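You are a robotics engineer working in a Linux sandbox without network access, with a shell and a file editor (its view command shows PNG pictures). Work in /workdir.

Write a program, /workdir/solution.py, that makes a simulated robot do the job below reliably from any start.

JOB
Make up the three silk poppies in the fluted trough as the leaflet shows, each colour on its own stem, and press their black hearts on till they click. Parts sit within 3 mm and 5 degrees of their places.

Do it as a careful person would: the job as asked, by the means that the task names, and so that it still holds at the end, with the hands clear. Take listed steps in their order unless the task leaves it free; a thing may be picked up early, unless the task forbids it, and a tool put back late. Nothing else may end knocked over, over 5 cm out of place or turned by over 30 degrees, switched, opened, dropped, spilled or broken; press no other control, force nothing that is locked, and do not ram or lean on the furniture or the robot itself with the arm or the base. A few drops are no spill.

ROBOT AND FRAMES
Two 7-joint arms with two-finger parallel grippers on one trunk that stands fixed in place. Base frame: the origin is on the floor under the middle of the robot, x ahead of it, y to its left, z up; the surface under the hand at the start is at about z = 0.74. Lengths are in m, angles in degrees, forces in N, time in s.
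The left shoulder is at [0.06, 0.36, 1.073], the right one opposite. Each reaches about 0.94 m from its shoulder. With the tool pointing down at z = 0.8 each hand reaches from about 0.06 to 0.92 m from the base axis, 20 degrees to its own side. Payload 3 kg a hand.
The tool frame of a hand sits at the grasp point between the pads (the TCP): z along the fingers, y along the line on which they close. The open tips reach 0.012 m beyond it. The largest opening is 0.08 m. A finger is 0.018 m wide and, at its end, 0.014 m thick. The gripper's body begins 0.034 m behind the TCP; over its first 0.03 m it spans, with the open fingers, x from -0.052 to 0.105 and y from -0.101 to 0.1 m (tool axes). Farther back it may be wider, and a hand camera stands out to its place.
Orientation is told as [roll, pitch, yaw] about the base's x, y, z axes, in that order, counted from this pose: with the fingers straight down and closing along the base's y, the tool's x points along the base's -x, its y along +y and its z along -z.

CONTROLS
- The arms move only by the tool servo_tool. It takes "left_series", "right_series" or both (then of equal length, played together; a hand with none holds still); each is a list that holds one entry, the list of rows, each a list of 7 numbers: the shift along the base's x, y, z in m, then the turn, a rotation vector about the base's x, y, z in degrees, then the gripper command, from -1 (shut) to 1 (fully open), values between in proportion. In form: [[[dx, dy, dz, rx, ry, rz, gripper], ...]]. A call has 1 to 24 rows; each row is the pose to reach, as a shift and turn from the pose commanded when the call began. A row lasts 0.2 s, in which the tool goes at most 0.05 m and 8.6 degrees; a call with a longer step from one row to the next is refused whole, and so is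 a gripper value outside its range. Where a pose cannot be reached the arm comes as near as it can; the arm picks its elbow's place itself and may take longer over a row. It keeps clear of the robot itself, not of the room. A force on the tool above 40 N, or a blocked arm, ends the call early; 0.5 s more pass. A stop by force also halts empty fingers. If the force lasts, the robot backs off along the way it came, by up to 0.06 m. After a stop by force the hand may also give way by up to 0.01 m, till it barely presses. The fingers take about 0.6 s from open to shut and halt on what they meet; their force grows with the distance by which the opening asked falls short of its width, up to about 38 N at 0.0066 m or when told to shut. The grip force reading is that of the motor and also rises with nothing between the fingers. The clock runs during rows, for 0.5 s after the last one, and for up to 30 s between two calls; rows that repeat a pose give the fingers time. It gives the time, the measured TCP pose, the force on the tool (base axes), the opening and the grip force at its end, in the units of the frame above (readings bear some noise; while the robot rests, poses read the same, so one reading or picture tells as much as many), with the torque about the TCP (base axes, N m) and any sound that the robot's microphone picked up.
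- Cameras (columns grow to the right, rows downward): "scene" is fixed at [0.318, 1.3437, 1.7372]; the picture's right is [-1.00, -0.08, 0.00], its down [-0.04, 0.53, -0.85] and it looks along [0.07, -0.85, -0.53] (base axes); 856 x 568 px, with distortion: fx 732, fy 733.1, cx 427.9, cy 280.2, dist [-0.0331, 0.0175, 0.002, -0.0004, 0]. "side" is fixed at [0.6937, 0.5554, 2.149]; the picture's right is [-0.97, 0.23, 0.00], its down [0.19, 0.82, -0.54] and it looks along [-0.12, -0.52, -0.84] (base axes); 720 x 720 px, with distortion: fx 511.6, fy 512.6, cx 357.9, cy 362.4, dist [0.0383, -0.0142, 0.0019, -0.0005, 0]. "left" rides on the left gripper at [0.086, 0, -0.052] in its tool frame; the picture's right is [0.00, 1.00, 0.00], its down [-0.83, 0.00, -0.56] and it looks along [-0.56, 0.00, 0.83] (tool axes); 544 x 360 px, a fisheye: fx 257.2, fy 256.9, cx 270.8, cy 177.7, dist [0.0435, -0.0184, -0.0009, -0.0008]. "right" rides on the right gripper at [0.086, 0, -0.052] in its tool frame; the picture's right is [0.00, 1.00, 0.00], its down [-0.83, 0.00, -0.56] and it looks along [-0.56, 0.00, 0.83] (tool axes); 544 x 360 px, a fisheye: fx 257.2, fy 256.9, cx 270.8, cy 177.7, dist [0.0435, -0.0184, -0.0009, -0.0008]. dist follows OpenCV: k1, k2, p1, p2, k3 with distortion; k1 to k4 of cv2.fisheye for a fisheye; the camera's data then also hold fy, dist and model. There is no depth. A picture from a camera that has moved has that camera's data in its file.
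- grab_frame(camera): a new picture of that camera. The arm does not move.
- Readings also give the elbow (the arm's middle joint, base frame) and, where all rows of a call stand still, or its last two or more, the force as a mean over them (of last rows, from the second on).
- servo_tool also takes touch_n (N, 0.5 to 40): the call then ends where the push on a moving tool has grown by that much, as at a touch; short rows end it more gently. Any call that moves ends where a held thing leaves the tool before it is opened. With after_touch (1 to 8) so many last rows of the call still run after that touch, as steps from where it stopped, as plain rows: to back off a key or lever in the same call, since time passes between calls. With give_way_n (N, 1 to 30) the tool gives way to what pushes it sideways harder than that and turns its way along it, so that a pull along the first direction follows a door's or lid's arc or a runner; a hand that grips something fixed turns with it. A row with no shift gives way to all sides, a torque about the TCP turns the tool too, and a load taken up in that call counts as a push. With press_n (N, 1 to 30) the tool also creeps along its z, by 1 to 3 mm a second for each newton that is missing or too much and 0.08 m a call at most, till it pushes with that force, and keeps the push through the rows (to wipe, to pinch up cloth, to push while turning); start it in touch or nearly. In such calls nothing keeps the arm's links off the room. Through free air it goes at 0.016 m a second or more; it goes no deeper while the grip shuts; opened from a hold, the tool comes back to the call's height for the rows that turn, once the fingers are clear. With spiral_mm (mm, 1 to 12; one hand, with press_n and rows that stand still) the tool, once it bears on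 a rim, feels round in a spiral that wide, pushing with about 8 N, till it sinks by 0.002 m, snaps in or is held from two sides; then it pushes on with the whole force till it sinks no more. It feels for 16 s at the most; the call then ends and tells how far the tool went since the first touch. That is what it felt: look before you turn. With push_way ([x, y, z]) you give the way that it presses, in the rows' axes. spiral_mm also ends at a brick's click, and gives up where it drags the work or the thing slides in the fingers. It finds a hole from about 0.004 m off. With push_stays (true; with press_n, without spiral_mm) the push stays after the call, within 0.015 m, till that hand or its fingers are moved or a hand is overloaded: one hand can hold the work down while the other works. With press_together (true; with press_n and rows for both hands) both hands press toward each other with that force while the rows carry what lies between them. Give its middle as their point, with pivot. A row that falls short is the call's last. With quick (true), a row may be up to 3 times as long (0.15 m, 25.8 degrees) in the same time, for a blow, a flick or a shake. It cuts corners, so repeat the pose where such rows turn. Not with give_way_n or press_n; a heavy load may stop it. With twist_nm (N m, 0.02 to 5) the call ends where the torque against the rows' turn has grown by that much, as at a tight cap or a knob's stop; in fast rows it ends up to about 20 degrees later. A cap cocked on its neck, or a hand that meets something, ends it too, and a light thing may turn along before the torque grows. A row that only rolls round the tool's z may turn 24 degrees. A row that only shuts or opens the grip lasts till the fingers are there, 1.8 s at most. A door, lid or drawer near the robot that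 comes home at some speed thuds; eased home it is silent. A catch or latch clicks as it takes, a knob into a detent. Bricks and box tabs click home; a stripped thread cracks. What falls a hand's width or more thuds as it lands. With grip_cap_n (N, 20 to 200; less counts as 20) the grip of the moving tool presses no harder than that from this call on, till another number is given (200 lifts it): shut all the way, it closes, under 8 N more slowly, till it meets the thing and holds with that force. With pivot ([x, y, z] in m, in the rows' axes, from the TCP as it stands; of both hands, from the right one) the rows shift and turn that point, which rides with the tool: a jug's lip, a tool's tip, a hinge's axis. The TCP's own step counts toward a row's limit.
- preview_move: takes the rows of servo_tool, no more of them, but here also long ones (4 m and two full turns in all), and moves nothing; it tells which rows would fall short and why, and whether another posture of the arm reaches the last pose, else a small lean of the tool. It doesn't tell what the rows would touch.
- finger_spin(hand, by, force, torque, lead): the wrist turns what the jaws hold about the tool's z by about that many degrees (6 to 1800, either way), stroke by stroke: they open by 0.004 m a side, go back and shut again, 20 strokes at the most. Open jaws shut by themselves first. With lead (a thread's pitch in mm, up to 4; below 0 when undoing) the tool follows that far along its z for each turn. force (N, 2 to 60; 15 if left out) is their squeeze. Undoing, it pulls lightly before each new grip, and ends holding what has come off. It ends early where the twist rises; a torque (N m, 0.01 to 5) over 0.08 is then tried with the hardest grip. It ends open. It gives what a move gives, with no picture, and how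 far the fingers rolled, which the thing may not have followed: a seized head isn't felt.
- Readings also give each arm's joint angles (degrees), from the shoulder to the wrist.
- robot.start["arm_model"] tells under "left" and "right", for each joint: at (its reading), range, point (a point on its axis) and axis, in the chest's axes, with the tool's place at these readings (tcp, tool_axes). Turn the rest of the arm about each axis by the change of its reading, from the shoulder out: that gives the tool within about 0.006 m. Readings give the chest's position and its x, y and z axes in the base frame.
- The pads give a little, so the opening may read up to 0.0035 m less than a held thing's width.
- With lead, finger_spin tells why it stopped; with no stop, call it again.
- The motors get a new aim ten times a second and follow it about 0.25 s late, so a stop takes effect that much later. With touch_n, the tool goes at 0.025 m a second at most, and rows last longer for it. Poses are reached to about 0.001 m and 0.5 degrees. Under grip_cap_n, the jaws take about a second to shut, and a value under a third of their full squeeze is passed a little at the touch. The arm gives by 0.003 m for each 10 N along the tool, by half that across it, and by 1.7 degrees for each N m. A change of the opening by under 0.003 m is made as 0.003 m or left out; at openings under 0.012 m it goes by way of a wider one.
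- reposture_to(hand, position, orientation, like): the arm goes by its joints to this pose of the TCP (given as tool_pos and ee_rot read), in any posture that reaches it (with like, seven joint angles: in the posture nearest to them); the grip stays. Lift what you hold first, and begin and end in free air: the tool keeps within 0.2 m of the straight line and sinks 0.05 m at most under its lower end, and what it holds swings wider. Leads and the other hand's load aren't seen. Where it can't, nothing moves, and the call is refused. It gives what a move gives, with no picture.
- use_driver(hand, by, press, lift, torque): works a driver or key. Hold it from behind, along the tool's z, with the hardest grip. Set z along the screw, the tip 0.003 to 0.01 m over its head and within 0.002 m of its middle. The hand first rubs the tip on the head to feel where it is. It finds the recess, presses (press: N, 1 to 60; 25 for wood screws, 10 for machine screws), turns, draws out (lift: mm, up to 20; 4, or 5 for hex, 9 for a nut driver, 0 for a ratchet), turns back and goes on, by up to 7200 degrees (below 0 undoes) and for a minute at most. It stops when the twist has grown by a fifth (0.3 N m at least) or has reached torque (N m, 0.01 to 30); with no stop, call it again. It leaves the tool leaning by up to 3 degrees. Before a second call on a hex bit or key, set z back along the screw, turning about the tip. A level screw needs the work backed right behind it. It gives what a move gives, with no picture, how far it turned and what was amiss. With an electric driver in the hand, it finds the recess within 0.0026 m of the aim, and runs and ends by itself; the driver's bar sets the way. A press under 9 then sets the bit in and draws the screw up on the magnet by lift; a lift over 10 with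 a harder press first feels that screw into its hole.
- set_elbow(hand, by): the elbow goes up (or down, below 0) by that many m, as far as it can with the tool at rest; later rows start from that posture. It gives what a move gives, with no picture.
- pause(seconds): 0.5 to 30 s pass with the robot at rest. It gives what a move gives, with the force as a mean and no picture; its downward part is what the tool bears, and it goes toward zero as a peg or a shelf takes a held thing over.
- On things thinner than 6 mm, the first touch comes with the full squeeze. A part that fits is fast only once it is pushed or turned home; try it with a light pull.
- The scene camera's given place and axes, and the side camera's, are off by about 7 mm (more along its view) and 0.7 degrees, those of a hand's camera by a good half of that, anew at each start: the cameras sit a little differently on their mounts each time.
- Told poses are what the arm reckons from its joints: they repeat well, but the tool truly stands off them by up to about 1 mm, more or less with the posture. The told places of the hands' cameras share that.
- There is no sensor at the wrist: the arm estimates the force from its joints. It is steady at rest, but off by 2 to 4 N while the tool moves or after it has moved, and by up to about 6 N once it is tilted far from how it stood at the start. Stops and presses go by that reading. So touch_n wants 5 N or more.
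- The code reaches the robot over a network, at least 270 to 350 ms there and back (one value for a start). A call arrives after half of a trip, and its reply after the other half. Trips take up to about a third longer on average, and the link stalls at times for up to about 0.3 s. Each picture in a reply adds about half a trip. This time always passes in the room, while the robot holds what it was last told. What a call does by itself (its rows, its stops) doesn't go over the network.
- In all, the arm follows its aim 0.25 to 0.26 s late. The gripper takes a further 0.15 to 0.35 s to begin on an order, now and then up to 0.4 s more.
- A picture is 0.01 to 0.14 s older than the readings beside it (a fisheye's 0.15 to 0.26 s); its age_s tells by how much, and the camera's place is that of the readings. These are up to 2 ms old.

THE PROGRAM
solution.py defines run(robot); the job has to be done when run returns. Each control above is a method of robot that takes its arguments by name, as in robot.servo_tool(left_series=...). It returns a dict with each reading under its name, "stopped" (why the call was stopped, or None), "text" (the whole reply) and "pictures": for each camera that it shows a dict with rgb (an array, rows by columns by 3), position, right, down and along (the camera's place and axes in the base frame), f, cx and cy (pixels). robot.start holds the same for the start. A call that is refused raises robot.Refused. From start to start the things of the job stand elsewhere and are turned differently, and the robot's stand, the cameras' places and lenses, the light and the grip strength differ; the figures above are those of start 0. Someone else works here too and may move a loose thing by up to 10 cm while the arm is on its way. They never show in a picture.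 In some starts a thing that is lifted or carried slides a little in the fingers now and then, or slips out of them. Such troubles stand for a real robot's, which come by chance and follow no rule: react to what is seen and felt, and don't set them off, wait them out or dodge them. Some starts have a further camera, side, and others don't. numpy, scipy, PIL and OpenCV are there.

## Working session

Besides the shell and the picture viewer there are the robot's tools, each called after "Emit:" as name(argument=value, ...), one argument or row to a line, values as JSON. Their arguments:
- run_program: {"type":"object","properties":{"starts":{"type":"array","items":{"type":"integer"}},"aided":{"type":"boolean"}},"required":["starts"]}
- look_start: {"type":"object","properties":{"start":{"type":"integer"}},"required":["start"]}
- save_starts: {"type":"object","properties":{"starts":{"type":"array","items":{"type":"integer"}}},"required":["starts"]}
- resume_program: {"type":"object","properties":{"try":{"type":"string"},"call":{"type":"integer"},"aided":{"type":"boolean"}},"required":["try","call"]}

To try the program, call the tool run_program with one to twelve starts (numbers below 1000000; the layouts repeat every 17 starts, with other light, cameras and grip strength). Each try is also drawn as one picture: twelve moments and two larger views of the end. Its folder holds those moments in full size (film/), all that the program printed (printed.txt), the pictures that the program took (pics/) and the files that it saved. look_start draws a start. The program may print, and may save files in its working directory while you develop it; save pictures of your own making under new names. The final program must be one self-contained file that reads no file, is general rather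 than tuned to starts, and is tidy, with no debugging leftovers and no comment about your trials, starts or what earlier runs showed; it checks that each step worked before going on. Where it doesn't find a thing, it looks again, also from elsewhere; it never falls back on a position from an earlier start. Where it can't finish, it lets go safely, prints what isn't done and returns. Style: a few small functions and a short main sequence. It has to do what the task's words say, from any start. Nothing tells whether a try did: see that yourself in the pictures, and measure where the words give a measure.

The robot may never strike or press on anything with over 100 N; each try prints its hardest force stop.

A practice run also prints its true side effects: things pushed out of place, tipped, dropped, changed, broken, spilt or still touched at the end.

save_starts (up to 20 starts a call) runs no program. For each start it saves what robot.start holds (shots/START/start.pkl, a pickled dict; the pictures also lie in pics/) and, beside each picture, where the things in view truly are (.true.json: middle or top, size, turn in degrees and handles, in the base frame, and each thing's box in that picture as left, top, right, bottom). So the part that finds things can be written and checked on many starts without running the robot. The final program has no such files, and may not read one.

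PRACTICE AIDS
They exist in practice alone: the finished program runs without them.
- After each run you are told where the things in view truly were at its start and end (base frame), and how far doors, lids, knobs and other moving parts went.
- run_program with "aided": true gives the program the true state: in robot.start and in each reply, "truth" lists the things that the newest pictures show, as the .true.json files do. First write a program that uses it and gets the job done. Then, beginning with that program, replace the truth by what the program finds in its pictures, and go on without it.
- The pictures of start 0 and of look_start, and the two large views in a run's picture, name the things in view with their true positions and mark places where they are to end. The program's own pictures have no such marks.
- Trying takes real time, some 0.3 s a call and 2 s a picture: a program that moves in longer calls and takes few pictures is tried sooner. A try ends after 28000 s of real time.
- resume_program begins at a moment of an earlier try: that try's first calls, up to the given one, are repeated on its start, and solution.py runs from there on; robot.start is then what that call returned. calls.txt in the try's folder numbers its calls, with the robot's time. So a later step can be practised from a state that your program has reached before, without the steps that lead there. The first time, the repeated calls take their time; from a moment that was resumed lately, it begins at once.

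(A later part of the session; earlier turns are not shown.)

```bash
cd /workdir && cat src/f_bench* src/g_plan*
```

```text
# ---------------------------------------------------------------- what stands where

HOLE_TOP, HOLE_DEPTH = 0.0525, 0.0345
STEM_FLOORS = [TABLE + 0.004, TABLE + HOLE_TOP - HOLE_DEPTH]  # in the rack and in the trough
FLOWERS = [("medium stem", "blue", 0.085), ("long stem", "cream", 0.0), ("short stem", "red", -0.085)]
STEPS = ["stem", "leaves", "calyx", "ring", "cup", "heart"]
TURN = {"leaves": 25, "ring": 0, "cup": 36}                                           # against the trough
CARRY = {"leaves": 0.0315, "calyx": 0.024, "ring": 0.016, "cup": 0.011, "heart": 0.0045}  # down the stem, before letting go
SEAT = {"calyx": 0.027, "ring": 0.018, "cup": 0.013, "heart": 0.009}                    # under the stem's top
COLLAR = {"short stem": 0.0655, "medium stem": 0.0765, "long stem": 0.088}


class Flower:
    """`parts` are the things that are in place, the stem first; `along` is its hole's place in the trough."""

    def __init__(self, stem, colour, along):
        self.stem, self.colour, self.along, self.parts = stem, colour, along, []
        self.arm, self.clicked = None, False

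    def __str__(self):
        return f"{self.colour} poppy"

    def needs(self, step):
        return self.stem if step == "stem" else step, self.colour if step in ("ring", "cup") else "black" if step == "heart" else "green"

    def has(self, step):
        return len(self.parts) > STEPS.index(step)

    def top(self):
        return np.append(self.parts[0].pose[:2, 3], self.seat("stem") + SHAPES[self.stem].height)

    def seat(self, kind):
        """The height at which a part's foot comes to rest."""
        on_stem = 0 if "stem" in kind else COLLAR[self.stem] if kind == "leaves" else SHAPES[self.stem].height - SEAT[kind]
        return TABLE + HOLE_TOP - HOLE_DEPTH + on_stem


class Bench:
    """`home` is the trough's own place while it is slid aside; `mirages` are places where a part only seemed to be."""

    def __init__(self, robot):
        self.robot, self.arms = robot, [Arm(robot, "left"), Arm(robot, "right")]
        self.flowers = [Flower(*flower) for flower in FLOWERS]
        self.trough, self.rack, self.leaflet = Thing("trough", "cream"), Thing("rack", "cream"), Thing("leaflet", "white")
        self.parts = [Thing(*flower.needs(step)) for step in STEPS for flower in self.flowers]
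        self.home, self.mirages, self.mishap = None, [], False

    @property
    def mounted(self):
        return [part for flower in self.flowers for part in flower.parts]

    @property
    def loose(self):
        return [part for part in self.parts if part not in self.mounted]

    def hole(self, along):
        return place(self.trough.pose, (along, 0, HOLE_TOP))

    def leaflet_yaw(self, part):
        return yaw_of(self.trough.pose) + TURN.get(part.kind, 0)

    def in_sight(self, kind, colour):
        things = [thing for thing in self.loose if (thing.kind, thing.colour) == (kind, colour) and thing.pose is not None]
        if not things:
            raise Trouble(f"the {colour} {kind} is not to be seen")
        return things

    def points(self, *skip):
        """Points on everything that could be in the way."""
        skip = [*skip, *(arm.held for arm in self.arms)]
        things = [self.trough, self.rack, self.leaflet, *self.parts]
        return np.concatenate([np.full((1, 3), 9.0)] + [thing.points() for thing in things if thing.pose is not None and thing not in skip])

    def holder(self):
        return next((arm for arm in self.arms if arm.held), None)

    def find_trough(self, tours):
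        score, foam = max((sighting for views in tours for sighting in sightings(views, Thing("foam", "green"))),
                          key=lambda sighting: sighting[0], default=(0, None))
        if score < 0.35:
            raise Trouble("the trough is not to be seen")
        pose = frame((*foam.pose[:2, 3], TABLE), wrap(yaw_of(foam.pose) + 90, 180) - 90)
        if self.trough.pose is None or np.abs(place(pose, self.trough.shape.sparse) - self.trough.points()).max() > 0.008:
            self.move_trough(pose)

    def move_trough(self, pose):
        for part in [*self.mounted, *filter(Thing.lies_on_trough, self.loose)]:
            part.pose = pose @ np.linalg.inv(self.trough.pose) @ part.pose
        self.trough.pose = pose

    def find_leaflet(self, views):
        """The leaflet is told by the red and the blue poppy that are printed side by side near its lower edge."""
        best = 0.8
        reds, blues = (list(sightings(views, Thing("disc", colour))) for colour in ("red", "blue"))
        for (red_score, red), (blue_score, blue) in itertools.product(reds, blues):
            across = (red.pose - blue.pose)[:2, 3]
            score = red_score + blue_score - 50 * abs(np.linalg.norm(across) - 0.127)
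            if score > best and across[1] > 0.09:
                best, yaw = score, np.degrees(np.arctan2(-across[0], across[1]))
                self.leaflet.pose = frame((*red.pose[:2, 3], TABLE), yaw) @ frame((-0.024, 0.036, 0))
        if self.leaflet.pose is None:
            raise Trouble("the leaflet is not to be seen")

    def can_be(self, thing):
        """Whether a thing can be where it seems to be: within reach, and clear of all that is known already."""
        middle, stands = place(thing.pose, thing.shape.middle), thing.is_stem(lying=False)
        large = [other for other in (self.leaflet, self.trough, self.rack) if other.pose is not None]
        under = [other for other in large if other.covers(middle, SHAPES[thing.kind].width / 3)]
        return (min(np.linalg.norm((middle - arm.shoulder)[:2]) for arm in self.arms) < 0.91
                and (thing.is_stem(lying=True) or np.linalg.norm(self.points() - middle, axis=1).min() > 0.011)
                and (self.leaflet not in under and (bool(under) or self.rack.pose is None) if stands else not under))

    def doubts(self, thing):
        """How often a part has been looked for here in vain."""
        return sum(np.linalg.norm((place(thing.pose, thing.shape.middle) - mirage)[:2]) < 0.015 for mirage in self.mirages)

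    def masks(self, thing):
        """The known things that this one could be mistaken for, as clouds of points."""
        alike = [other for other in (self.rack, self.trough, *self.loose) if other.colour == thing.colour and other is not thing]
        return [place(self.trough.pose, SHAPES["foam"].sparse),
                *(other.points() for other in (self.leaflet, *self.mounted, *alike) if other.pose is not None)]

    def find_loose(self, tours):
        """Gives each loose thing the best sighting of its kind that nothing else accounts for.
        Those that may have fallen over come last, and are looked for in every attitude."""
        tours = [[view.without(*(part.points() for part in self.mounted)) for view in views] for views in tours]
        things = [thing for thing in self.loose if not thing.lies_on_trough() or self.doubts(thing) > 1]
        upset = {str(thing) for thing in things if thing.upset}
        for thing in things:
            thing.pose, thing.upset = None, True
        for name, alike in itertools.groupby(sorted(things, key=lambda thing: str(thing) in upset), str):
            alike = list(alike)
            models, masks = (attitudes(alike[0]), self.masks(alike[0])) if name in upset else (attitudes(alike[0])[:1], [])
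            found = [sighting for views in tours for model in models
                     for sighting in sightings([view.without(*masks) for view in views], model)]
            for score, seen in sorted(found, key=lambda sighting: 0.15 * self.doubts(sighting[1]) - sighting[0]):
                if alike and score > 0.32 and self.can_be(seen):
                    thing = alike.pop()
                    thing.pose, thing.shape, thing.upset = seen.pose, seen.shape, name in upset or score < 0.45
            self.find_rack()

    def find_rack(self):
        """The rack is what the three stems first stand in."""
        feet = [thing.pose[:3, 3] for thing in self.loose if "stem" in thing.kind and thing.pose is not None]
        if self.rack.pose is None and len(feet) == 3:
            row = max((a - b for a, b in itertools.combinations(feet, 2)), key=np.linalg.norm)
            self.rack.pose = frame((*np.mean(feet, 0)[:2], TABLE), np.degrees(np.arctan2(row[1], row[0])))

    def free_spots(self, part):
        """Bare places at which a part can be set down: two that both hands reach, and one to either side."""
        places = BENCH[::5, ::5].reshape(-1, 3)
        free = np.minimum(cKDTree(self.points(part)[:, :2]).query(places[:, :2])[0], 0.085) - (places[:, 0] < 0.595)
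        found = []
        for wish in ((0.64, 0.06), (0.64, -0.06), (0.7, 0.3), (0.7, -0.3)):
            best = np.argmax(free - 0.3 * np.linalg.norm(places[:, :2] - wish, axis=1))
            found += [places[best]] if free[best] > 0.04 else []
            free -= np.linalg.norm(places - places[best], axis=1) < 0.05
        return found


def rest_pose(arm, y=0.47):
    return tool_frame((0.62 if arm.held else 0.57, arm.sign * y, 1.02), 0, 12)


def over(pose, back, height, lowest):
    """The pose drawn back toward the robot, and raised to this height and this tilt."""
    pose = pose @ frame(pitch=min(tilt_of(pose) - lowest, 0))
    return shifted(pose, (-back * (pose[0, 3] > 0.64), 0, max(height - pose[2, 3], 0)))


def steer(bench, arm, end, gap=None):
    """Takes the hand to a pose by the lowest way that keeps clear of everything."""
    start, points = arm.pose, bench.points()
    tree, opening = cKDTree(points), max(gap or 0, arm.read("finger_gap"))

    def clear(pose):
        room = arm.clearance(pose, opening, points) if arm.slack(pose) > -0.004 else -1
        return min(room, tree.query(place(pose @ arm.grip, arm.held.shape.sparse))[0].min()) if arm.held else room

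    def margin(route):
        return min(clear(pose) - min(0.025, *(room + 0.2 * np.linalg.norm((pose - near)[:3, 3]) for near, room in ends))
                   for pose in arm.path(route, 0.015))

    if clear(end) <= 0:
        raise Trouble(f"the {arm.side} hand has no room where it should go")
    ends = [(pose, clear(pose) - 0.004) for pose in (start, end)]
    routes = [[end]] if np.linalg.norm((end - start)[:3, 3]) < 0.1 or min(start[2, 3], end[2, 3]) > 0.87 else []
    for lowest, back, height in itertools.product((-60, -10), (0, 0.08, 0.16), np.arange(0.88, 1.17, 0.04)):
        routes.append([*(arm.within(over(pose, back, height, lowest)) for pose in (start, end)), end])
    route = next((route for route in routes if margin(route) > 0), None) or max(routes, key=margin)
    if margin(route) < -0.015:
        raise Trouble(f"the {arm.side} hand has no clear way")
    arm.raise_elbow()
    arm.arrive(*route, gap=gap)


def travel(bench, arm, end, gap=None):
    """Takes the hand to a pose, once the other hand is out of the way."""
    for other in bench.arms:
        if other is not arm and np.linalg.norm((other.pose - rest_pose(other))[:3, 3]) > 0.02:
            steer(bench, other, rest_pose(other))
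    steer(bench, arm, end, gap)


def without_held(view, arm):
    return view.without(place(view.tool @ arm.grip, arm.held.shape.sparse * [1.15, 1.15, 1])) if arm.held else view


def survey(bench, sideways=0.0):
    """Looks over the bench with the hands that are free: for the trough and, with both, for everything else.
    When a part has gone astray, they also look in from the sides, behind the trough and the rack."""
    tours, astray = [], any(thing.upset for thing in bench.loose) and not bench.holder()
    for arm in [arm for arm in bench.arms if not arm.held]:
        views = []
        sides = [tool_frame((0.82, arm.sign * y, 1.05), -70 * arm.sign, -10) for y in (0.33 + sideways, 0.17 + sideways) if astray]
        for pose in [rest_pose(arm, y + sideways) for y in (0.08, 0.24, 0.4)] + sides:
            travel(bench, arm, arm.within(pose), OPEN)
            views.append(arm.look())
        tours.append(arm.calibrate(views) if arm.white is None else views)
    bench.find_trough(tours)
    if len(tours) == 2:
        bench.find_leaflet(tours[0] + tours[1])
        bench.find_loose(tours)


# ---------------------------------------------------------------- choosing a grip and a way

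HOVER, ASIDE, ABOVE = 0.035, 0.035, 0.007
TILTS, NOTCH = np.array([-45, -40, -30, -20, -10, 0, 5, 10, 15, 20, 25, 30, 35]), 4
HEADINGS = wrap(np.arange(0, 360, NOTCH))
LEANING = np.outer(TILTS == -45, HEADINGS == 0) | np.outer(TILTS == 35, HEADINGS == -180)
LAID_LOW = -80       # the tilt at which the fingers reach in from the front
ENOUGH, TIGHT = 2, 4  # of room


class Site:
    """A place at which a thing is gripped or let go, with the height over it from which the hand looks.
    A lying stem can be gripped some way `along` from its usual place."""

    def __init__(self, bench, thing, pose, hover=None, skip=(), flower=None, along=0):
        self.thing, self.pose, self.flower, self.along = thing, pose, flower, along
        self.point = place(pose, (along, 0, thing.shape.hold))
        self.hover = hover or (0.055 if "stem" in thing.kind else HOVER)
        self.points = bench.points(thing, *skip)
        self.points = self.points[np.linalg.norm(self.points - pose[:3, 3], axis=1) < 0.45]

    def tool(self, heading, tilt):
        """The grip from just above; a part that has fallen is taken with the lowest corner of the fingertips."""
        tool = tool_frame(self.point + UP * ABOVE, heading, tilt)
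        corner = place(tool, (0.009 * np.sign(tilt), 0, 0.012))
        if self.thing.shape.turn:
            return shifted(tool, (*self.point[:2], max(TABLE + 0.0003, self.point[2] - 0.008)) - corner)
        return shifted(tool, UP * max(TABLE + 0.0015 - corner[2], 0))

    def opening(self, tool):
        """How wide the fingers have to be to get round the thing."""
        local = place(np.linalg.inv(tool) @ self.pose, self.thing.shape.sparse)
        return min(2 * np.abs(local[np.abs(local[:, 0]) < 0.014, 1]).max(initial=0) + 0.013, OPEN)

    def lookouts(self, arm, tool):
        over = shifted(tool, UP * self.hover)
        return [arm.within(over @ frame(offset)) for offset in ((-0.045, 0, -0.055), (0, ASIDE, 0), (0, -ASIDE, 0))]

    def room(self, arm, tool):
        """How well the hand can work here like this: about the mm that it has to spare."""
        slack = min(arm.slack(tool), arm.slack(shifted(tool, UP * self.hover)))
        if slack < 0 or (self.flower and tilt_of(tool) < -4):
            return -99
        opening = self.opening(tool)
        clear = arm.clearance(tool, opening, self.points)
        if clear > 0:
            clear = min(clear, *(min(arm.clearance(pose, opening, self.points), arm.slack(pose) + 0.024) for pose in self.lookouts(arm, tool)))
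        awkward = abs(tilt_of(tool) - 15) / 8 + abs(arm.twist(tool)) / 50
        return min(1000 * clear, 10 + 600 * slack, 24) / (1 + awkward / 18)

    def rooms(self, arms):
        """The room for each arm, tilt and grip; a grip is the hand's heading, counted from the thing's."""
        tools = [[self.tool(grip + yaw_of(self.pose), tilt) for grip in HEADINGS] for tilt in TILTS]
        return np.array([[[self.room(arm, tool) for tool in row] for row in tools] for arm in arms])

    def best(self, arms, scores):
        """The arm and the tool's pose with the highest of these scores."""
        arm, tilt, grip = np.unravel_index(scores.argmax(), scores.shape)
        return arms[arm], self.tool(HEADINGS[grip] + yaw_of(self.pose), TILTS[tilt])

    def handiest(self, arms, upright=0, turn=0):
        """The arm and the tool's pose that suit best, also for turning the thing by this angle.
        On a poppy, the arm that last worked there knows best where it is."""
        rooms = self.rooms(arms)
        scores = grippable(self.thing, np.min([by_grip(rooms, angle) for angle in np.linspace(0, turn, 4)], 0))
        scores *= np.reshape([0.5 if self.flower and arm is not self.flower.arm else 1 for arm in arms], (-1, 1, 1))
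        return self.best(arms, np.where(scores > ENOUGH, scores - upright * TILTS[:, None], scores - 99))


def by_grip(rooms, turn):
    """The rooms for each grip, once the thing is turned by this angle."""
    return np.roll(rooms, -int(round(turn / NOTCH)), 2)


def grippable(thing, rooms):
    """The rooms, less for grips in which the pads would turn the thing: leaves are best taken between their blades,
    petals where they are narrowest, and what lies on its side across its axis."""
    if thing.shape.spin == 360:
        return np.where(wrap(HEADINGS, 180) == 0, rooms, -99)
    if thing.shape.spin == 72:
        return rooms * (1 - np.abs(wrap(HEADINGS, 36)) / 50)
    askew = np.abs(wrap(HEADINGS, 180)) * (thing.kind == "leaves")
    return np.where(askew > 60, -99, rooms * np.where(askew > 25, 0.35, 1 - askew / 250))


def goal_site(bench, flower, thing):
    if "stem" in thing.kind:
        return Site(bench, thing, frame(bench.hole(flower.along) - UP * HOLE_DEPTH), flower=flower)
    pose = frame(flower.top() - UP * CARRY[thing.kind], bench.leaflet_yaw(thing))
    return Site(bench, thing, pose, HOVER + CARRY[thing.kind], flower.parts, flower)


def ways_aside(bench, thing, stations=None, onward=24):
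    """Ways to leave the thing at these sites, or on the bare table; `onward` is the room, by grip, for the leg after."""
    found, onward = [], grippable(thing, onward)
    for station in [Site(bench, thing, frame(spot)) for spot in bench.free_spots(thing)] if stations is None else stations:
        rooms = station.rooms(bench.arms)
        found += [(station, yaw, by_grip(rooms, yaw), 0.45 * np.minimum(by_grip(rooms, yaw), onward).max()) for yaw in HEADINGS]
    return found


def ways_across(bench, stem):
    """Ways to lay a fallen stem across the trough, with its top standing out to the front where it can be gripped as usual."""
    found = []
    for along, yaw in itertools.product(np.linspace(-0.1, 0.1, 9), range(-120, -59, 15)):
        site = Site(bench, stem, bench.trough.pose @ frame((along, 0, 0.054), yaw) @ frame((0.05, 0, 0)))
        onward = max(site.room(arm, site.tool(yaw_of(site.pose), LAID_LOW + 5)) for arm in bench.arms)
        ends = place(site.pose, stem.shape.sparse)
        clear = cdist(ends, site.points[site.points[:, 2] > ends[:, 2].min() + 0.001]).min(initial=1)
        found.append((site, yaw_of(site.pose), None, min(onward, 1000 * clear - 10) * (1 - abs(along) * abs(yaw + 90) / 5 - 2 * abs(along))))
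    return found


def ways(bench, flower, thing):
    """Each place and turn at which the thing may be let go, as (site, yaw, rooms by grip, how good the way on is).
    To be gripped anew, a stem can be left in an empty hole, and any other part on the table.
    A part that is still tipped over is left so that the hand can lean far over its top."""
    if thing.is_stem(lying=True):
        return None, ways_across(bench, thing)
    if thing.shape.fall > 20:
        return None, ways_aside(bench, thing, onward=24 * LEANING)
    goal, spin = goal_site(bench, flower, thing), thing.shape.spin or NOTCH
    rooms, holes = goal.rooms(bench.arms), None
    found = [(goal, yaw_of(goal.pose) + turn, by_grip(rooms, turn), 99) for turn in range(0, 360, spin)]
    if "stem" in thing.kind:
        holes = [goal_site(bench, other, thing) for other in bench.flowers if other is not flower and not other.parts]
    return goal, found + ways_aside(bench, thing, holes, np.max([way[2] for way in found], 0))


def both(first, second):
    """The lesser of two rooms, and a little more where the other one is ample."""
    return np.minimum(first, second) * (1 + np.clip(first, 0, 24) / 200) * (1 + np.clip(second, 0, 24) / 200)


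def choose_grip(bench, things, found):
    """Of these things, the one that is best taken, as (score, site, arm, tool)."""
    onward = np.max([both(rooms, worth) for _, _, rooms, worth in found], 0)
    choices = []
    for thing in things:
        site = Site(bench, thing, thing.pose)
        scores = both(grippable(thing, site.rooms(bench.arms)), onward)
        choices.append((scores.max(), site, *site.best(bench.arms, scores)))
    return best_of(choices)


def choose_fetch(bench, stem):
    """The best grip anywhere along a lying stem but its collar, as (score, site, arm, tool), to lay it across the trough."""
    length, grips = SHAPES[stem.kind].height, []
    for up in np.arange(0.01, length - 0.03, 0.008):
        site = Site(bench, stem, stem.pose, along=up + stem.shape.points[:, 0].min())
        for arm, side, tilt in itertools.product(bench.arms, (0, 180), (-30, -10, 10, 30) if abs(up - COLLAR[stem.kind] + 0.004) > 0.019 else ()):
            tool = site.tool(yaw_of(stem.pose) + side, tilt)
            grips.append((site.room(arm, tool) * (1 - 4 * abs(up - length / 2)), site, arm, tool))
    grips = sorted(grips, key=lambda grip: -grip[0])[:40]
    found = [way for way in ways_across(bench, stem) if way[3] > ENOUGH] if grips[0][0] > ENOUGH else []

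    def onward(arm, tool):
        return max((both(way[0].room(arm, way[0].pose @ np.linalg.inv(stem.pose) @ tool), way[3]) for way in found), default=0)
    return best_of((both(room, onward(arm, tool)), site, arm, tool) for room, site, arm, tool in grips)


def choose_view(bench, thing):
    """The best way to look at a thing from close by, as (score, site, arm, tool); after a look in vain, from another side."""
    middle, doubts, choices = place(thing.pose, thing.shape.middle), bench.doubts(thing), []
    site = Site(bench, Thing("ring", "red"), frame(middle), hover=0.025, skip=[thing])
    tree, backs = cKDTree(site.points), (0.02, 0.06, 0.11, 0.17)["stem" in thing.kind:]
    for arm, heading, tilt, back in itertools.product(bench.arms, HEADINGS[::5], (-40, -15, 10, 30), backs):
        tool = site.tool(heading, tilt) @ frame((0, 0, -back))
        sight = tree.query(np.linspace(middle, place(tool, CAMERA_AT) + UP * site.hover, 10)[2:])[0].min()
        liking = (1 - 3 * back) * (0.01 + min(sight, 0.03)) * (2 + bool(doubts) * np.cos(np.radians(heading - 120 * doubts)))
        choices.append((liking * min(site.room(arm, tool) - TIGHT, 10), site, arm, tool))
    return best_of(choices)


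def righted_grip(thing, tool):
    """How a fallen part will sit in this tool, counted in the frame that it has once it is turned up."""
    lying = frame(place(thing.pose, UP * thing.shape.hold), heading_of(tool) + 180 * (tilt_of(tool) > 0),
                  thing.shape.turn - np.degrees(thing.pose[2, 0]))
    return np.linalg.inv(tool) @ lying @ frame(-UP * thing.shape.righted.hold)


def choose_righting(bench, thing):
    """The best grip on a fallen part, as (score, site, arm, tool): the hand leans one way to take it, and the other way
    to put it down. A stem goes from the trough's top straight to its hole; the others are first stood on the table."""
    site, righted, choices = Site(bench, thing, thing.pose), Thing(thing.kind, thing.colour, shape=thing.shape.righted), []
    if "stem" in thing.kind:
        holes = [bench.hole(other.along) - UP * HOLE_DEPTH for other in bench.flowers if not other.parts]
        stations = [Site(bench, righted, frame(hole), skip=[thing]) for hole in holes]
    else:
        stations = [Site(bench, righted, frame(spot), skip=[thing]) for spot in bench.free_spots(thing)]
    sides = range(0, 360, {360: 360, 72: 36, 0: 12}[thing.shape.spin])
    tilts = range(LAID_LOW, -64, 5) if "stem" in thing.kind else [*range(-58, -8, 3), *range(10, 38, 3)]
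    for arm, tilt in itertools.product(bench.arms, tilts):
        tools = [site.tool(yaw_of(thing.pose) + side + 180 * (tilt > 0), tilt) for side in sides]
        here, tool = best_of((site.room(arm, tool), tool) for tool in tools)
        upright = np.linalg.inv(righted_grip(thing, tool))
        onward = max(station.room(arm, frame(station.pose[:3, 3], yaw) @ upright) for station in stations for yaw in HEADINGS[::2])
        choices.append((both(here, onward), site, arm, tool))
    return best_of(choices)


def choose_drop(arm, found):
    """The best place for what the arm holds, and the thing's pose there."""
    def score(way):
        return both(way[0].room(arm, frame(way[0].pose[:3, 3], way[1]) @ np.linalg.inv(arm.grip)), way[3])
    site, yaw, _, _ = best = max(found, key=score)
    if score(best) < ENOUGH:
        raise Trouble(f"there is no room to put the {arm.held} anywhere")
    return site, frame(site.pose[:3, 3], yaw)


def choose_trough_grip(bench, shift):
    """The best grip for sliding the trough by this much, as (room, arm, tool): across its middle, or across an end."""
    trough, others = bench.trough, bench.points(bench.trough, *bench.mounted)
    passing = np.concatenate([others - share * shift for share in np.linspace(0.1, 1, 10)])
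    if trough.covers(passing, 0.004) or (trough.points() + shift)[:, 0].min() < 0.575:
        return -99, None, None
    points, choices = np.concatenate([bench.points(), passing]), []
    for arm, along, side, tilt in itertools.product(bench.arms, (0, -0.116, 0.116), (0, 180), (10, 30, 44, 48)):
        tool = tool_frame(place(trough.pose, (along, 0, 0.051)), yaw_of(trough.pose) + side, tilt)
        room = min(arm.clearance(tool, OPEN, points), arm.slack(tool), arm.slack(shifted(tool, shift)))
        choices.append((min(1000 * room, 5) - abs(arm.twist(tool)) / 500 - tilt / 200, arm, tool))
    return best_of(choices)
```

```bash
cd /workdir && cat src/h_work*
```

```text
# ---------------------------------------------------------------- taking and placing

PECKS = sorted(((1.2 * ahead + 0.6 * (across % 2), 1.04 * across) for ahead in range(-4, 5) for across in range(-2, 3)),
               key=lambda offset: np.hypot(offset[0], 1.8 * offset[1]))  # ahead and across, in mm
SLIDES = sorted((np.array([x, y, 0]) / 100 for x in range(-12, 5, 2) for y in range(-14, 15, 2) if x or y), key=np.linalg.norm)


def look_at(bench, arm, site, tool):
    """Three views of a site: from high above, and from either side of the way down to it."""
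    views = []
    for lookout in site.lookouts(arm, tool):
        travel(bench, arm, lookout, None if arm.held else site.opening(tool))
        views.append(arm.look())
    return views


def best_fit(views, thing, pose, spread):
    """Petals are nearly alike, so each of the five is tried in front."""
    turns = spins(pose, 360, 72) if thing.shape.spin == 72 else [pose]
    return max((fit(views, thing, turn, spread) for turn in turns), key=lambda result: result[1])


def locate(views, thing, height=3, least=0.4):
    """Finds a thing again near where it was, in close views, to a fraction of a mm."""
    lean = 2 if "stem" in thing.kind else 0
    yaws = range(-10, 11, 1 if thing.kind == "foam" else 10) if thing.shape.spin else [0]
    turns = [thing.pose @ frame(yaw=yaw) for yaw in yaws]
    pose, _ = search(views, thing, turns, grid(13, 1.3))
    pose, _ = search(views, thing, [pose], grid(4, 1, height))
    pose, share = best_fit(views, thing, pose, (3, 3, height, lean, lean, 6 * bool(thing.shape.spin)))
    if share < least:
        raise Trouble(f"the {thing} is not where it was")
    return pose


def best_turn(views, thing, pose, shifts):
    """The pads may turn a thing all the way to its nearest firm grip."""
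    yaws = np.arange(-70, 71, 5) if thing.kind == "leaves" else np.arange(-18, 19, 2)
    return search(views, thing, [pose @ frame(yaw=yaw) for yaw in yaws], shifts)[0]


def after_slide(views, thing, pose, swing):
    """The best fit if the thing has slid down or turned between the pads, and swung by up to this angle."""
    is_stem, spin, middle = "stem" in thing.kind, bool(thing.shape.spin), place(pose, UP * thing.shape.hold)
    spread = (0.3, 0.3, 2, 1, 0.3 + swing, 0) if is_stem else (0.6, 0.3, 3, 0.5, 1.5 + swing / 12, 4 * spin)
    drops = np.outer(np.arange(-0.036 if is_stem else -0.016, 0.0021, 0.001), UP)
    pose, _ = search(views, thing, [turned(pose, (0, angle, 0), middle) for angle in set(np.linspace(-swing, swing, 21))], drops)
    pose = best_turn(views, thing, pose, drops / 5) if spin else pose
    return fit(views, thing, fit(views, thing, pose, spread)[0], spread)


def feel_grip(arm, views, just_gripped=False):
    """Measures how the held thing sits in the fingers; a bolder guess has to fit clearly better.
    Spreads count from the hand: ahead, across and up."""
    thing, level = arm.held, tool_frame((0, 0, 0), 0, tilt_of(views[-1].tool))
    views = [view.seen_from(view.tool @ np.linalg.inv(level)) for view in views if abs(view.gap - views[-1].gap) < 0.0004]
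    before, is_stem, spin = level @ arm.grip, "stem" in thing.kind, bool(thing.shape.spin)
    if just_gripped:
        spread = (0.3, 1, 0.3, 2, 1, 0) if is_stem else (0.15, 1, 0.7, 0.3, 0.3, 8 * spin)
        pose, share = fit(views, thing, before, spread)
        guesses = [fit(views, thing, best_turn(views, thing, before, grid(0, 1)), spread)] if spin else []
    else:
        pose, share = fit(views, thing, before, (0.3, 0.3, 0.3, 1, 3, 0) if is_stem else (0.03, 0.3, 0.7, 0.3, 0.2, 2 * spin))
        guesses = [after_slide(views, thing, before, swing) for swing in (0, 7 if is_stem else 30)]
    for other, better in guesses:
        if 1 - better < 0.77 * (1 - share):
            pose, share = other, better
    if is_stem and not just_gripped:
        foot = Thing("foot", "green")
        pose, _ = search(views[:1], foot, [pose], np.outer(np.arange(-0.012, 0.012, 0.0005), (1, 0, 0)))
        pose, _ = fit(views[:1], foot, pose, (2, 0.3, 0, 0, 0, 0), (3, 2, 1.5))
    arm.grip = np.linalg.inv(level) @ pose
    return share


def close_on(arm, site, tool, force):
    """Goes down to a thing from over it and grips it."""
    arm.arrive(shifted(tool, UP * site.hover), gap=site.opening(tool))
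    arm.arrive(shifted(tool, UP * 0.006), tool, step=0.012)
    arm.squeeze(site.thing, force)


def open_and_rise(arm, rise, by=0.014):
    arm.go(gap=arm.read("finger_gap") + by)
    arm.arrive(shifted(arm.pose, UP * rise), step=0.015)


def slide(bench, shift):
    """Slides the trough over the table. It drags behind and turns a little, so it is looked at before and after."""
    def look_over(tool):
        travel(bench, arm, shifted(tool @ back, UP * 0.07), OPEN)
        return locate([arm.look()], Thing("foam", "green", bench.trough.pose), 0.3, 0.25)

    room, arm, tool = choose_trough_grip(bench, shift)
    if room < ENOUGH:
        raise Trouble("there is no room to slide the trough")
    back, start = frame((0, 0, -0.06)), bench.trough.pose
    before = look_over(tool)
    tool = before @ np.linalg.inv(start) @ tool
    arm.arrive(tool @ back, tool, step=0.012)
    arm.squeeze(bench.trough, 200)
    arm.go(shifted(tool, shift + 0.005 * unit(shift)), shifted(tool, shift), step=0.005)
    bench.move_trough(shifted(start, shift))
    arm.go(gap=OPEN)
    arm.go(arm.pose @ back, step=0.012)
    bench.move_trough(look_over(shifted(tool, shift)) @ np.linalg.inv(before) @ start)


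def make_room(bench, choose, score):
    """Where there is little room, slides the trough aside if that makes for more, and no farther than it takes."""
    here, best = bench.trough.pose, (max(score + 2, ENOUGH), None)
    for shift in SLIDES if score < TIGHT else []:
        if best[0] < 10 and choose_trough_grip(bench, shift)[0] > ENOUGH:
            bench.move_trough(shifted(here, shift))
            best = best_of([best, (choose()[0], shift)])
            bench.move_trough(here)
    if best[1] is not None:
        bench.home = here if bench.home is None else bench.home
        slide(bench, best[1])
        raise Trouble("the trough was in the way and has been slid aside")


def grasp(bench, choose):
    """Looks closely at the thing that `choose` picks out and grips it; returns the arm, the site and the pose seen."""
    for _ in range(3):
        score, site, arm, tool = choose()
        make_room(bench, choose, score)
        thing = site.thing
        if score < ENOUGH:
            raise Trouble(f"there is no room to take the {thing} to its place")
        views = [view.without(*bench.masks(thing)) if thing.upset else view for view in look_at(bench, arm, site, tool)]
        seen = locate(views, thing, least=0.25 if thing.upset else 0.4)
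        floors = STEM_FLOORS if thing.is_stem(lying=False) else [seen[2, 3] if "stem" in thing.kind else TABLE]
        thing.pose = shifted(seen, UP * min(np.subtract(floors, seen[2, 3]), key=abs))
        heading = heading_of(tool) + wrap(yaw_of(seen) - yaw_of(site.pose), 36) * (thing.shape.spin == 360)
        site = Site(bench, thing, thing.pose, along=site.along)
        tool = site.tool(heading, tilt_of(tool))
        if site.room(arm, tool) > 1:
            close_on(arm, site, tool, 20 if SHAPES[thing.kind].spin else 200)
            arm.held, arm.doubt = thing, False
            return arm, site, seen
    raise Trouble(f"the {thing} lies closer to something than it seemed")


def pick(bench, things, found):
    """Takes up the handiest of these things."""
    lying = things[0].is_stem(lying=True)
    arm, site, seen = grasp(bench, lambda: choose_fetch(bench, things[0]) if lying else choose_grip(bench, things, found))
    view = arm.look()
    arm.grip = np.linalg.inv(view.tool) @ seen
    arm.grip[1, 3] -= place(arm.grip, (site.along, 0, arm.held.shape.hold))[1]
    if not lying:
        feel_grip(arm, [view], just_gripped=True)
    arm.sag = (view.tool @ arm.grip - site.pose)[2, 3]
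    arm.arrive(shifted(arm.pose, UP * site.hover), step=0.015)


def examine(bench, thing):
    """Looks from close by how a part lies that may have fallen over; after a look in vain, less fussily."""
    _, site, arm, tool = choose_view(bench, thing)
    middle, least = place(thing.pose, thing.shape.middle), max(0.8 - 0.15 * bench.doubts(thing), 0.45)
    bench.mirages.append(middle)
    views = [view.without(*bench.masks(thing)) for view in look_at(bench, arm, site, tool)]
    seed = np.append(middle[:2], thing.pose[2, 3])
    score, pose, shape = best_of((score + share, pose, model.shape) for model in attitudes(thing)
                                 for score, share, pose in [lay_over(views, model, seed)])
    if score < least:
        raise Trouble(f"the {thing} is not where it seemed to be")
    bench.mirages.pop()
    thing.pose, thing.shape, thing.upset = pose, shape, bool(shape.fall)


def pick_fallen(bench, thing):
    """Takes up a part that has fallen over, so that it can be put down more upright."""
    arm, site, _ = grasp(bench, lambda: choose_righting(bench, thing))
    arm.grip, arm.sag, arm.doubt = righted_grip(thing, arm.pose), 0, "stem" not in thing.kind
    thing.shape = thing.shape.righted
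    arm.arrive(shifted(arm.pose, UP * site.hover), step=0.01)


def mouth(bench, site, views):
    """The point at which the held thing's foot has to enter: a hole's middle, or the top of a stem."""
    kind, flower = site.thing.kind, site.flower
    if "stem" in kind:
        target = Thing("eyelet", "white", frame(bench.hole(flower.along)))
    else:
        in_red = flower.colour == "red" and kind in ("cup", "heart")
        target = Thing(f"tip for {kind}", "not red" if in_red else "deep green", frame(flower.top()))
    return np.append(locate(views, target, 0.3 if "stem" in kind else 3, 0.18)[:2, 3], target.pose[2, 3])


def aim(bench, arm, site, pose, depth):
    """Brings the held thing just over its place; returns the tool's pose at which it is about to enter."""
    tool, foot_views = pose @ np.linalg.inv(arm.grip), []
    if "stem" in arm.held.kind:  # its foot shows only against the table, not against the foam
        travel(bench, arm, arm.within(shifted(tool, bench.trough.pose[:3, :3] @ (0, -0.085, site.hover))))
        foot_views.append(arm.look())
        feel_grip(arm, foot_views)
        tool = pose @ np.linalg.inv(arm.grip)
    views = look_at(bench, arm, site, tool)
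    for closer in (True, False):
        share = feel_grip(arm, foot_views + views)
        entry = mouth(bench, site, [without_held(view, arm) for view in views]) + UP * arm.sag
        tool = frame(entry, yaw_of(pose)) @ np.linalg.inv(arm.grip)
        if share < 0.2 or arm.clearance(shifted(tool, -UP * depth), site.opening(tool), site.points) < 0.001:
            arm.doubt = True
            raise Trouble(f"the {arm.held} sits too badly in the fingers")
        if closer:
            arm.arrive(shifted(tool, UP * (site.hover - depth)), shifted(tool, UP * 0.008), step=0.02)
            views.append(arm.look())
    return tool


def peck(arm, tool, depth, offsets):
    """Dips the held thing into its place, trying round about where it meets a rim; tells whether it went in.
    Leaves also have to get past the shoulder under the stem's tip."""
    enough = depth - 0.0025 if arm.held.kind == "leaves" else depth / 2
    for ahead, across in offsets:
        start = shifted(tool, frame(yaw=heading_of(tool))[:3, :3] @ (ahead, across, 0) / 1000)
        arm.arrive(shifted(start, UP * 0.004))
        arm.go(shifted(start, -UP * 0.0045), step=0.004)
        lag = arm.lag()
        if lag < 0.0022 and depth > 0.005:
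            arm.go(shifted(start, -UP * depth), step=0.005, touch_n=9)
        if lag < 0.0022 and start[2, 3] - arm.read("tool_pos")[2] > enough:
            return True
        arm.go(shifted(start, UP * (0.004 if lag < 0.007 else 0.016)))
        if lag > 0.007:
            break
    return False


def thread(bench, arm, site, pose):
    """Puts the held part on its stem, or the held stem in its hole. A stem swings in the fingers when it meets
    a rim, so it is measured anew after each dip; leaves have the least play, so their dips lie closer together."""
    is_stem = "stem" in arm.held.kind
    depth = HOLE_DEPTH - 0.001 if is_stem else CARRY[arm.held.kind]
    rounds = [0.62 * np.array(PECKS[:count]) for count in (9, 25)] if arm.held.kind == "leaves" else [PECKS[:3], PECKS[:9], PECKS[:19]]
    for offsets in [[offset] for offset in PECKS[:9]] if is_stem else rounds:
        if peck(arm, aim(bench, arm, site, pose, depth), depth, offsets):
            return
    arm.doubt = True
    raise Trouble(f"the {arm.held} does not go in")


def set_down(bench, arm, site, pose):
    """Stands the held part on the table."""
    travel(bench, arm, shifted(pose @ np.linalg.inv(arm.grip), UP * site.hover))
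    if not arm.held.upset:
        feel_grip(arm, [arm.look()])
    tool = shifted(pose @ np.linalg.inv(arm.grip), UP * (arm.sag + 0.0005))
    arm.go(shifted(tool, UP * 0.015), tool, step=0.005, touch_n=9)


def put(bench, arm, found):
    """Leaves what the arm holds at the best of these places; returns that site.
    A part that slips out right over its place may well have landed there."""
    thing, (site, pose) = arm.held, choose_drop(arm, found)
    try:
        (thread if site.flower else set_down)(bench, arm, site, pose)
    except Trouble:
        if arm.grips(thing) or np.linalg.norm((arm.pose @ arm.grip - pose)[:2, 3]) > 0.01:
            raise
        thing.upset = True
    thing.pose, arm.held = shifted(arm.pose @ arm.grip, -UP * arm.sag), None
    open_and_rise(arm, site.hover, 0.007 if thing.kind == "heart" else 0.014)
    return site


# ---------------------------------------------------------------- checking and finishing

LEAN, ASKEW = 0.0025, {"leaves": 2, "ring": 3, "cup": 3.5}  # what is let pass


def look_from_front(bench, point, rise=0.1):
    """Two views of a point of a poppy, steep enough to show it against the table rather than the leaflet."""
    arm = min(bench.arms, key=lambda arm: np.linalg.norm(arm.pose[:3, 3] - point) + (arm.sign * point[1] < -0.1))
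    heading, views = yaw_of(bench.trough.pose) + 90, []
    for aside in (0.055 * arm.sign, -0.055 * arm.sign):
        travel(bench, arm, arm.within(tool_frame(place(frame(point, heading), (-0.09, aside, rise)), heading, 15)), OPEN)
        views.append(arm.look())
    return views


def seat_views(bench, flower, part):
    """Looks from one height after another whether the part sits where it belongs; if so, yields how it is turned."""
    seat = frame((*part.pose[:2, 3], flower.seat(part.kind)), yaw_of(part.pose))
    model, proud = (Thing("crown", "yellow"), 0.003) if part.kind == "heart" else (part, 0)
    for rise in (0.055, 0.03, 0.1) if part.kind == "cup" else (0.1, 0.06, 0.14):
        views = look_from_front(bench, place(seat, UP * part.shape.hold), rise)
        pose, _ = search(views, model, spins(shifted(seat, UP * proud), model.shape.spin, 6), grid(4, 1.3, 8 if proud else 4))
        pose, share = best_fit(views, model, pose, (2, 2, 3, 1, 1, 5 * bool(model.shape.spin)))
        if share > 0.35 and abs(pose[2, 3] - seat[2, 3] - proud) < 0.005 + proud:
            part.pose = frame(seat[:3, 3], yaw_of(pose))
            yield yaw_of(pose)


def find_turn(bench, flower, part):
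    """By how much a part has to be turned to stand as the leaflet shows. A cup hardly shows against its ring,
    so one that seems askew is looked at again."""
    turns = []
    for yaw in seat_views(bench, flower, part):
        turns.append(wrap(bench.leaflet_yaw(part) - yaw, part.shape.spin))
        if part.kind != "cup" or abs(np.median(turns)) <= ASKEW["cup"]:
            break
    if not turns:
        raise Trouble(f"the {part} is not to be seen in its place")
    return np.median(turns)


def site_on(bench, flower, part):
    """A part of a poppy is gripped a little higher than on the table, to keep the fingertips off the one below."""
    return Site(bench, part, shifted(part.pose, UP * 0.003), skip=flower.parts, flower=flower)


def turn_part(bench, site, angle):
    """Grips a part of a poppy and turns it a little."""
    arm, tool = site.handiest(bench.arms, upright=0.2, turn=angle)
    end = turned(tool, UP * angle, site.pose[:3, 3])
    if min(site.room(arm, tool), site.room(arm, end)) < 1:
        raise Trouble(f"there is no room to turn the {site.thing}")
    travel(bench, arm, shifted(tool, UP * site.hover), site.opening(tool))
    close_on(arm, site, tool, 20)
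    arm.go(end)
    open_and_rise(arm, site.hover)


def press_heart(bench, flower, lean):
    """Bears on the heart with the edge of the shut fingertips, draws the poppy back by its lean, and presses on,
    a few newtons at a time, till the heart clicks."""
    heart = flower.parts[-1]
    site = site_on(bench, flower, heart)
    arm, tool = site.handiest(bench.arms)
    heart.pose[:2, 3] = locate(look_at(bench, arm, site, tool), Thing("crown", "yellow", heart.pose), least=0.25)[:2, 3]
    _, tool = site.handiest([arm], upright=0.5)
    tool[:3, 3] = place(heart.pose, UP * heart.shape.height) - tool[:3, :3] @ (np.interp(tilt_of(tool), (0, 10), (0, 0.007)), 0, 0.012)
    travel(bench, arm, shifted(tool, UP * 0.04))
    arm.arrive(shifted(tool, UP * 0.035), gap=0, grip_cap_n=200)
    arm.arrive(shifted(tool, UP * 0.012), step=0.01)
    rest, snaps = arm.read("ft_force")[2], arm.snaps
    for depth in np.arange(-0.003, 0.025, 0.002):
        arm.go(shifted(tool, -UP * depth), step=0.004)
        bears = arm.lag() > 0.0015
        if bears and lean.any():
            tool, lean = shifted(tool, -lean), 0 * lean
            arm.go(shifted(tool, -UP * depth), step=0.002)
        flower.clicked |= arm.snaps > snaps
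        if (flower.clicked and not lean.any()) or arm.read("ft_force")[2] - rest > 30:
            break
    arm.go(shifted(tool, UP * 0.006), step=0.003)
    arm.go(shifted(tool, UP * 0.04), step=0.01)
    flower.clicked |= arm.snaps > snaps


def find_lean(bench, flower):
    """How far the poppy's heart stands from over its hole. Both are looked at alike, so the camera's errors cancel."""
    heart, hole = flower.parts[-1], bench.hole(flower.along)
    foot = locate(look_from_front(bench, hole), Thing("eyelet", "white", frame(hole)), least=0.25)[:3, 3]
    crown = Thing("crown", "yellow", heart.pose)
    lean = (locate(look_from_front(bench, place(heart.pose, UP * 0.021)), crown, least=0.25)[:3, 3] - foot) * [1, 1, 0]
    for part in flower.parts:
        part.pose[:2, 3] = (foot + lean * (part.pose[2, 3] - foot[2]) / (heart.pose[2, 3] - foot[2]))[:2]
    return lean


def blade_sweep(leaves, turn, farther, ahead):
    """The poses in which a corner of the shut fingertips, pointing `ahead`, pushes a blade round by this angle."""
    last, way, poses = ahead + wrap(yaw_of(leaves.pose) + turn + 90 - ahead, 180), np.sign(turn), []
    for push in last + way * np.linspace(-abs(turn) - 18, farther, 3 + int(abs(turn)) // 10):
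        tool = tool_frame(place(frame(leaves.pose[:3, 3], push), (-0.0064, -0.019 * way, 0.012)), ahead + 180, LAID_LOW)
        poses.append(tool @ frame((0, 0.014 * np.clip((push - ahead) / 5, -1, 1), -0.012)))
    back = frame(yaw=ahead)[:3, :3] @ (-0.05, 0, 0)
    return [shifted(poses[0], back), *poses, shifted(poses[-1], back)]


def push_leaves(bench, flower, turn, farther):
    """Under the petals there is no room to grip the leaves, so they are turned from the front, with the hand laid low."""
    leaves, ahead = flower.parts[1], yaw_of(bench.trough.pose) + 90
    points = bench.points(leaves)

    def room(arm, heading):
        sweep = blade_sweep(leaves, turn, farther, heading)
        return min(min(arm.clearance(pose, 0, points), arm.slack(pose) / 2, arm.outward(pose) / 35) for pose in sweep)

    arm, heading = max(itertools.product(bench.arms, ahead + np.arange(-30, 31, 5)), key=lambda choice: room(*choice))
    if room(arm, heading) < 0.001:
        raise Trouble("there is no room to turn the leaves")
    sweep = blade_sweep(leaves, turn, farther, heading)
    front = tool_frame(place(frame(leaves.pose[:3, 3], heading), (-0.15, 0, 0.08)), heading + 180, -20)
    travel(bench, arm, front, 0)
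    arm.arrive(sweep[0], sweep[1], step=0.012)
    arm.arrive(*sweep[2:-1], step=0.002)
    arm.arrive(sweep[-1], front, step=0.012)
```

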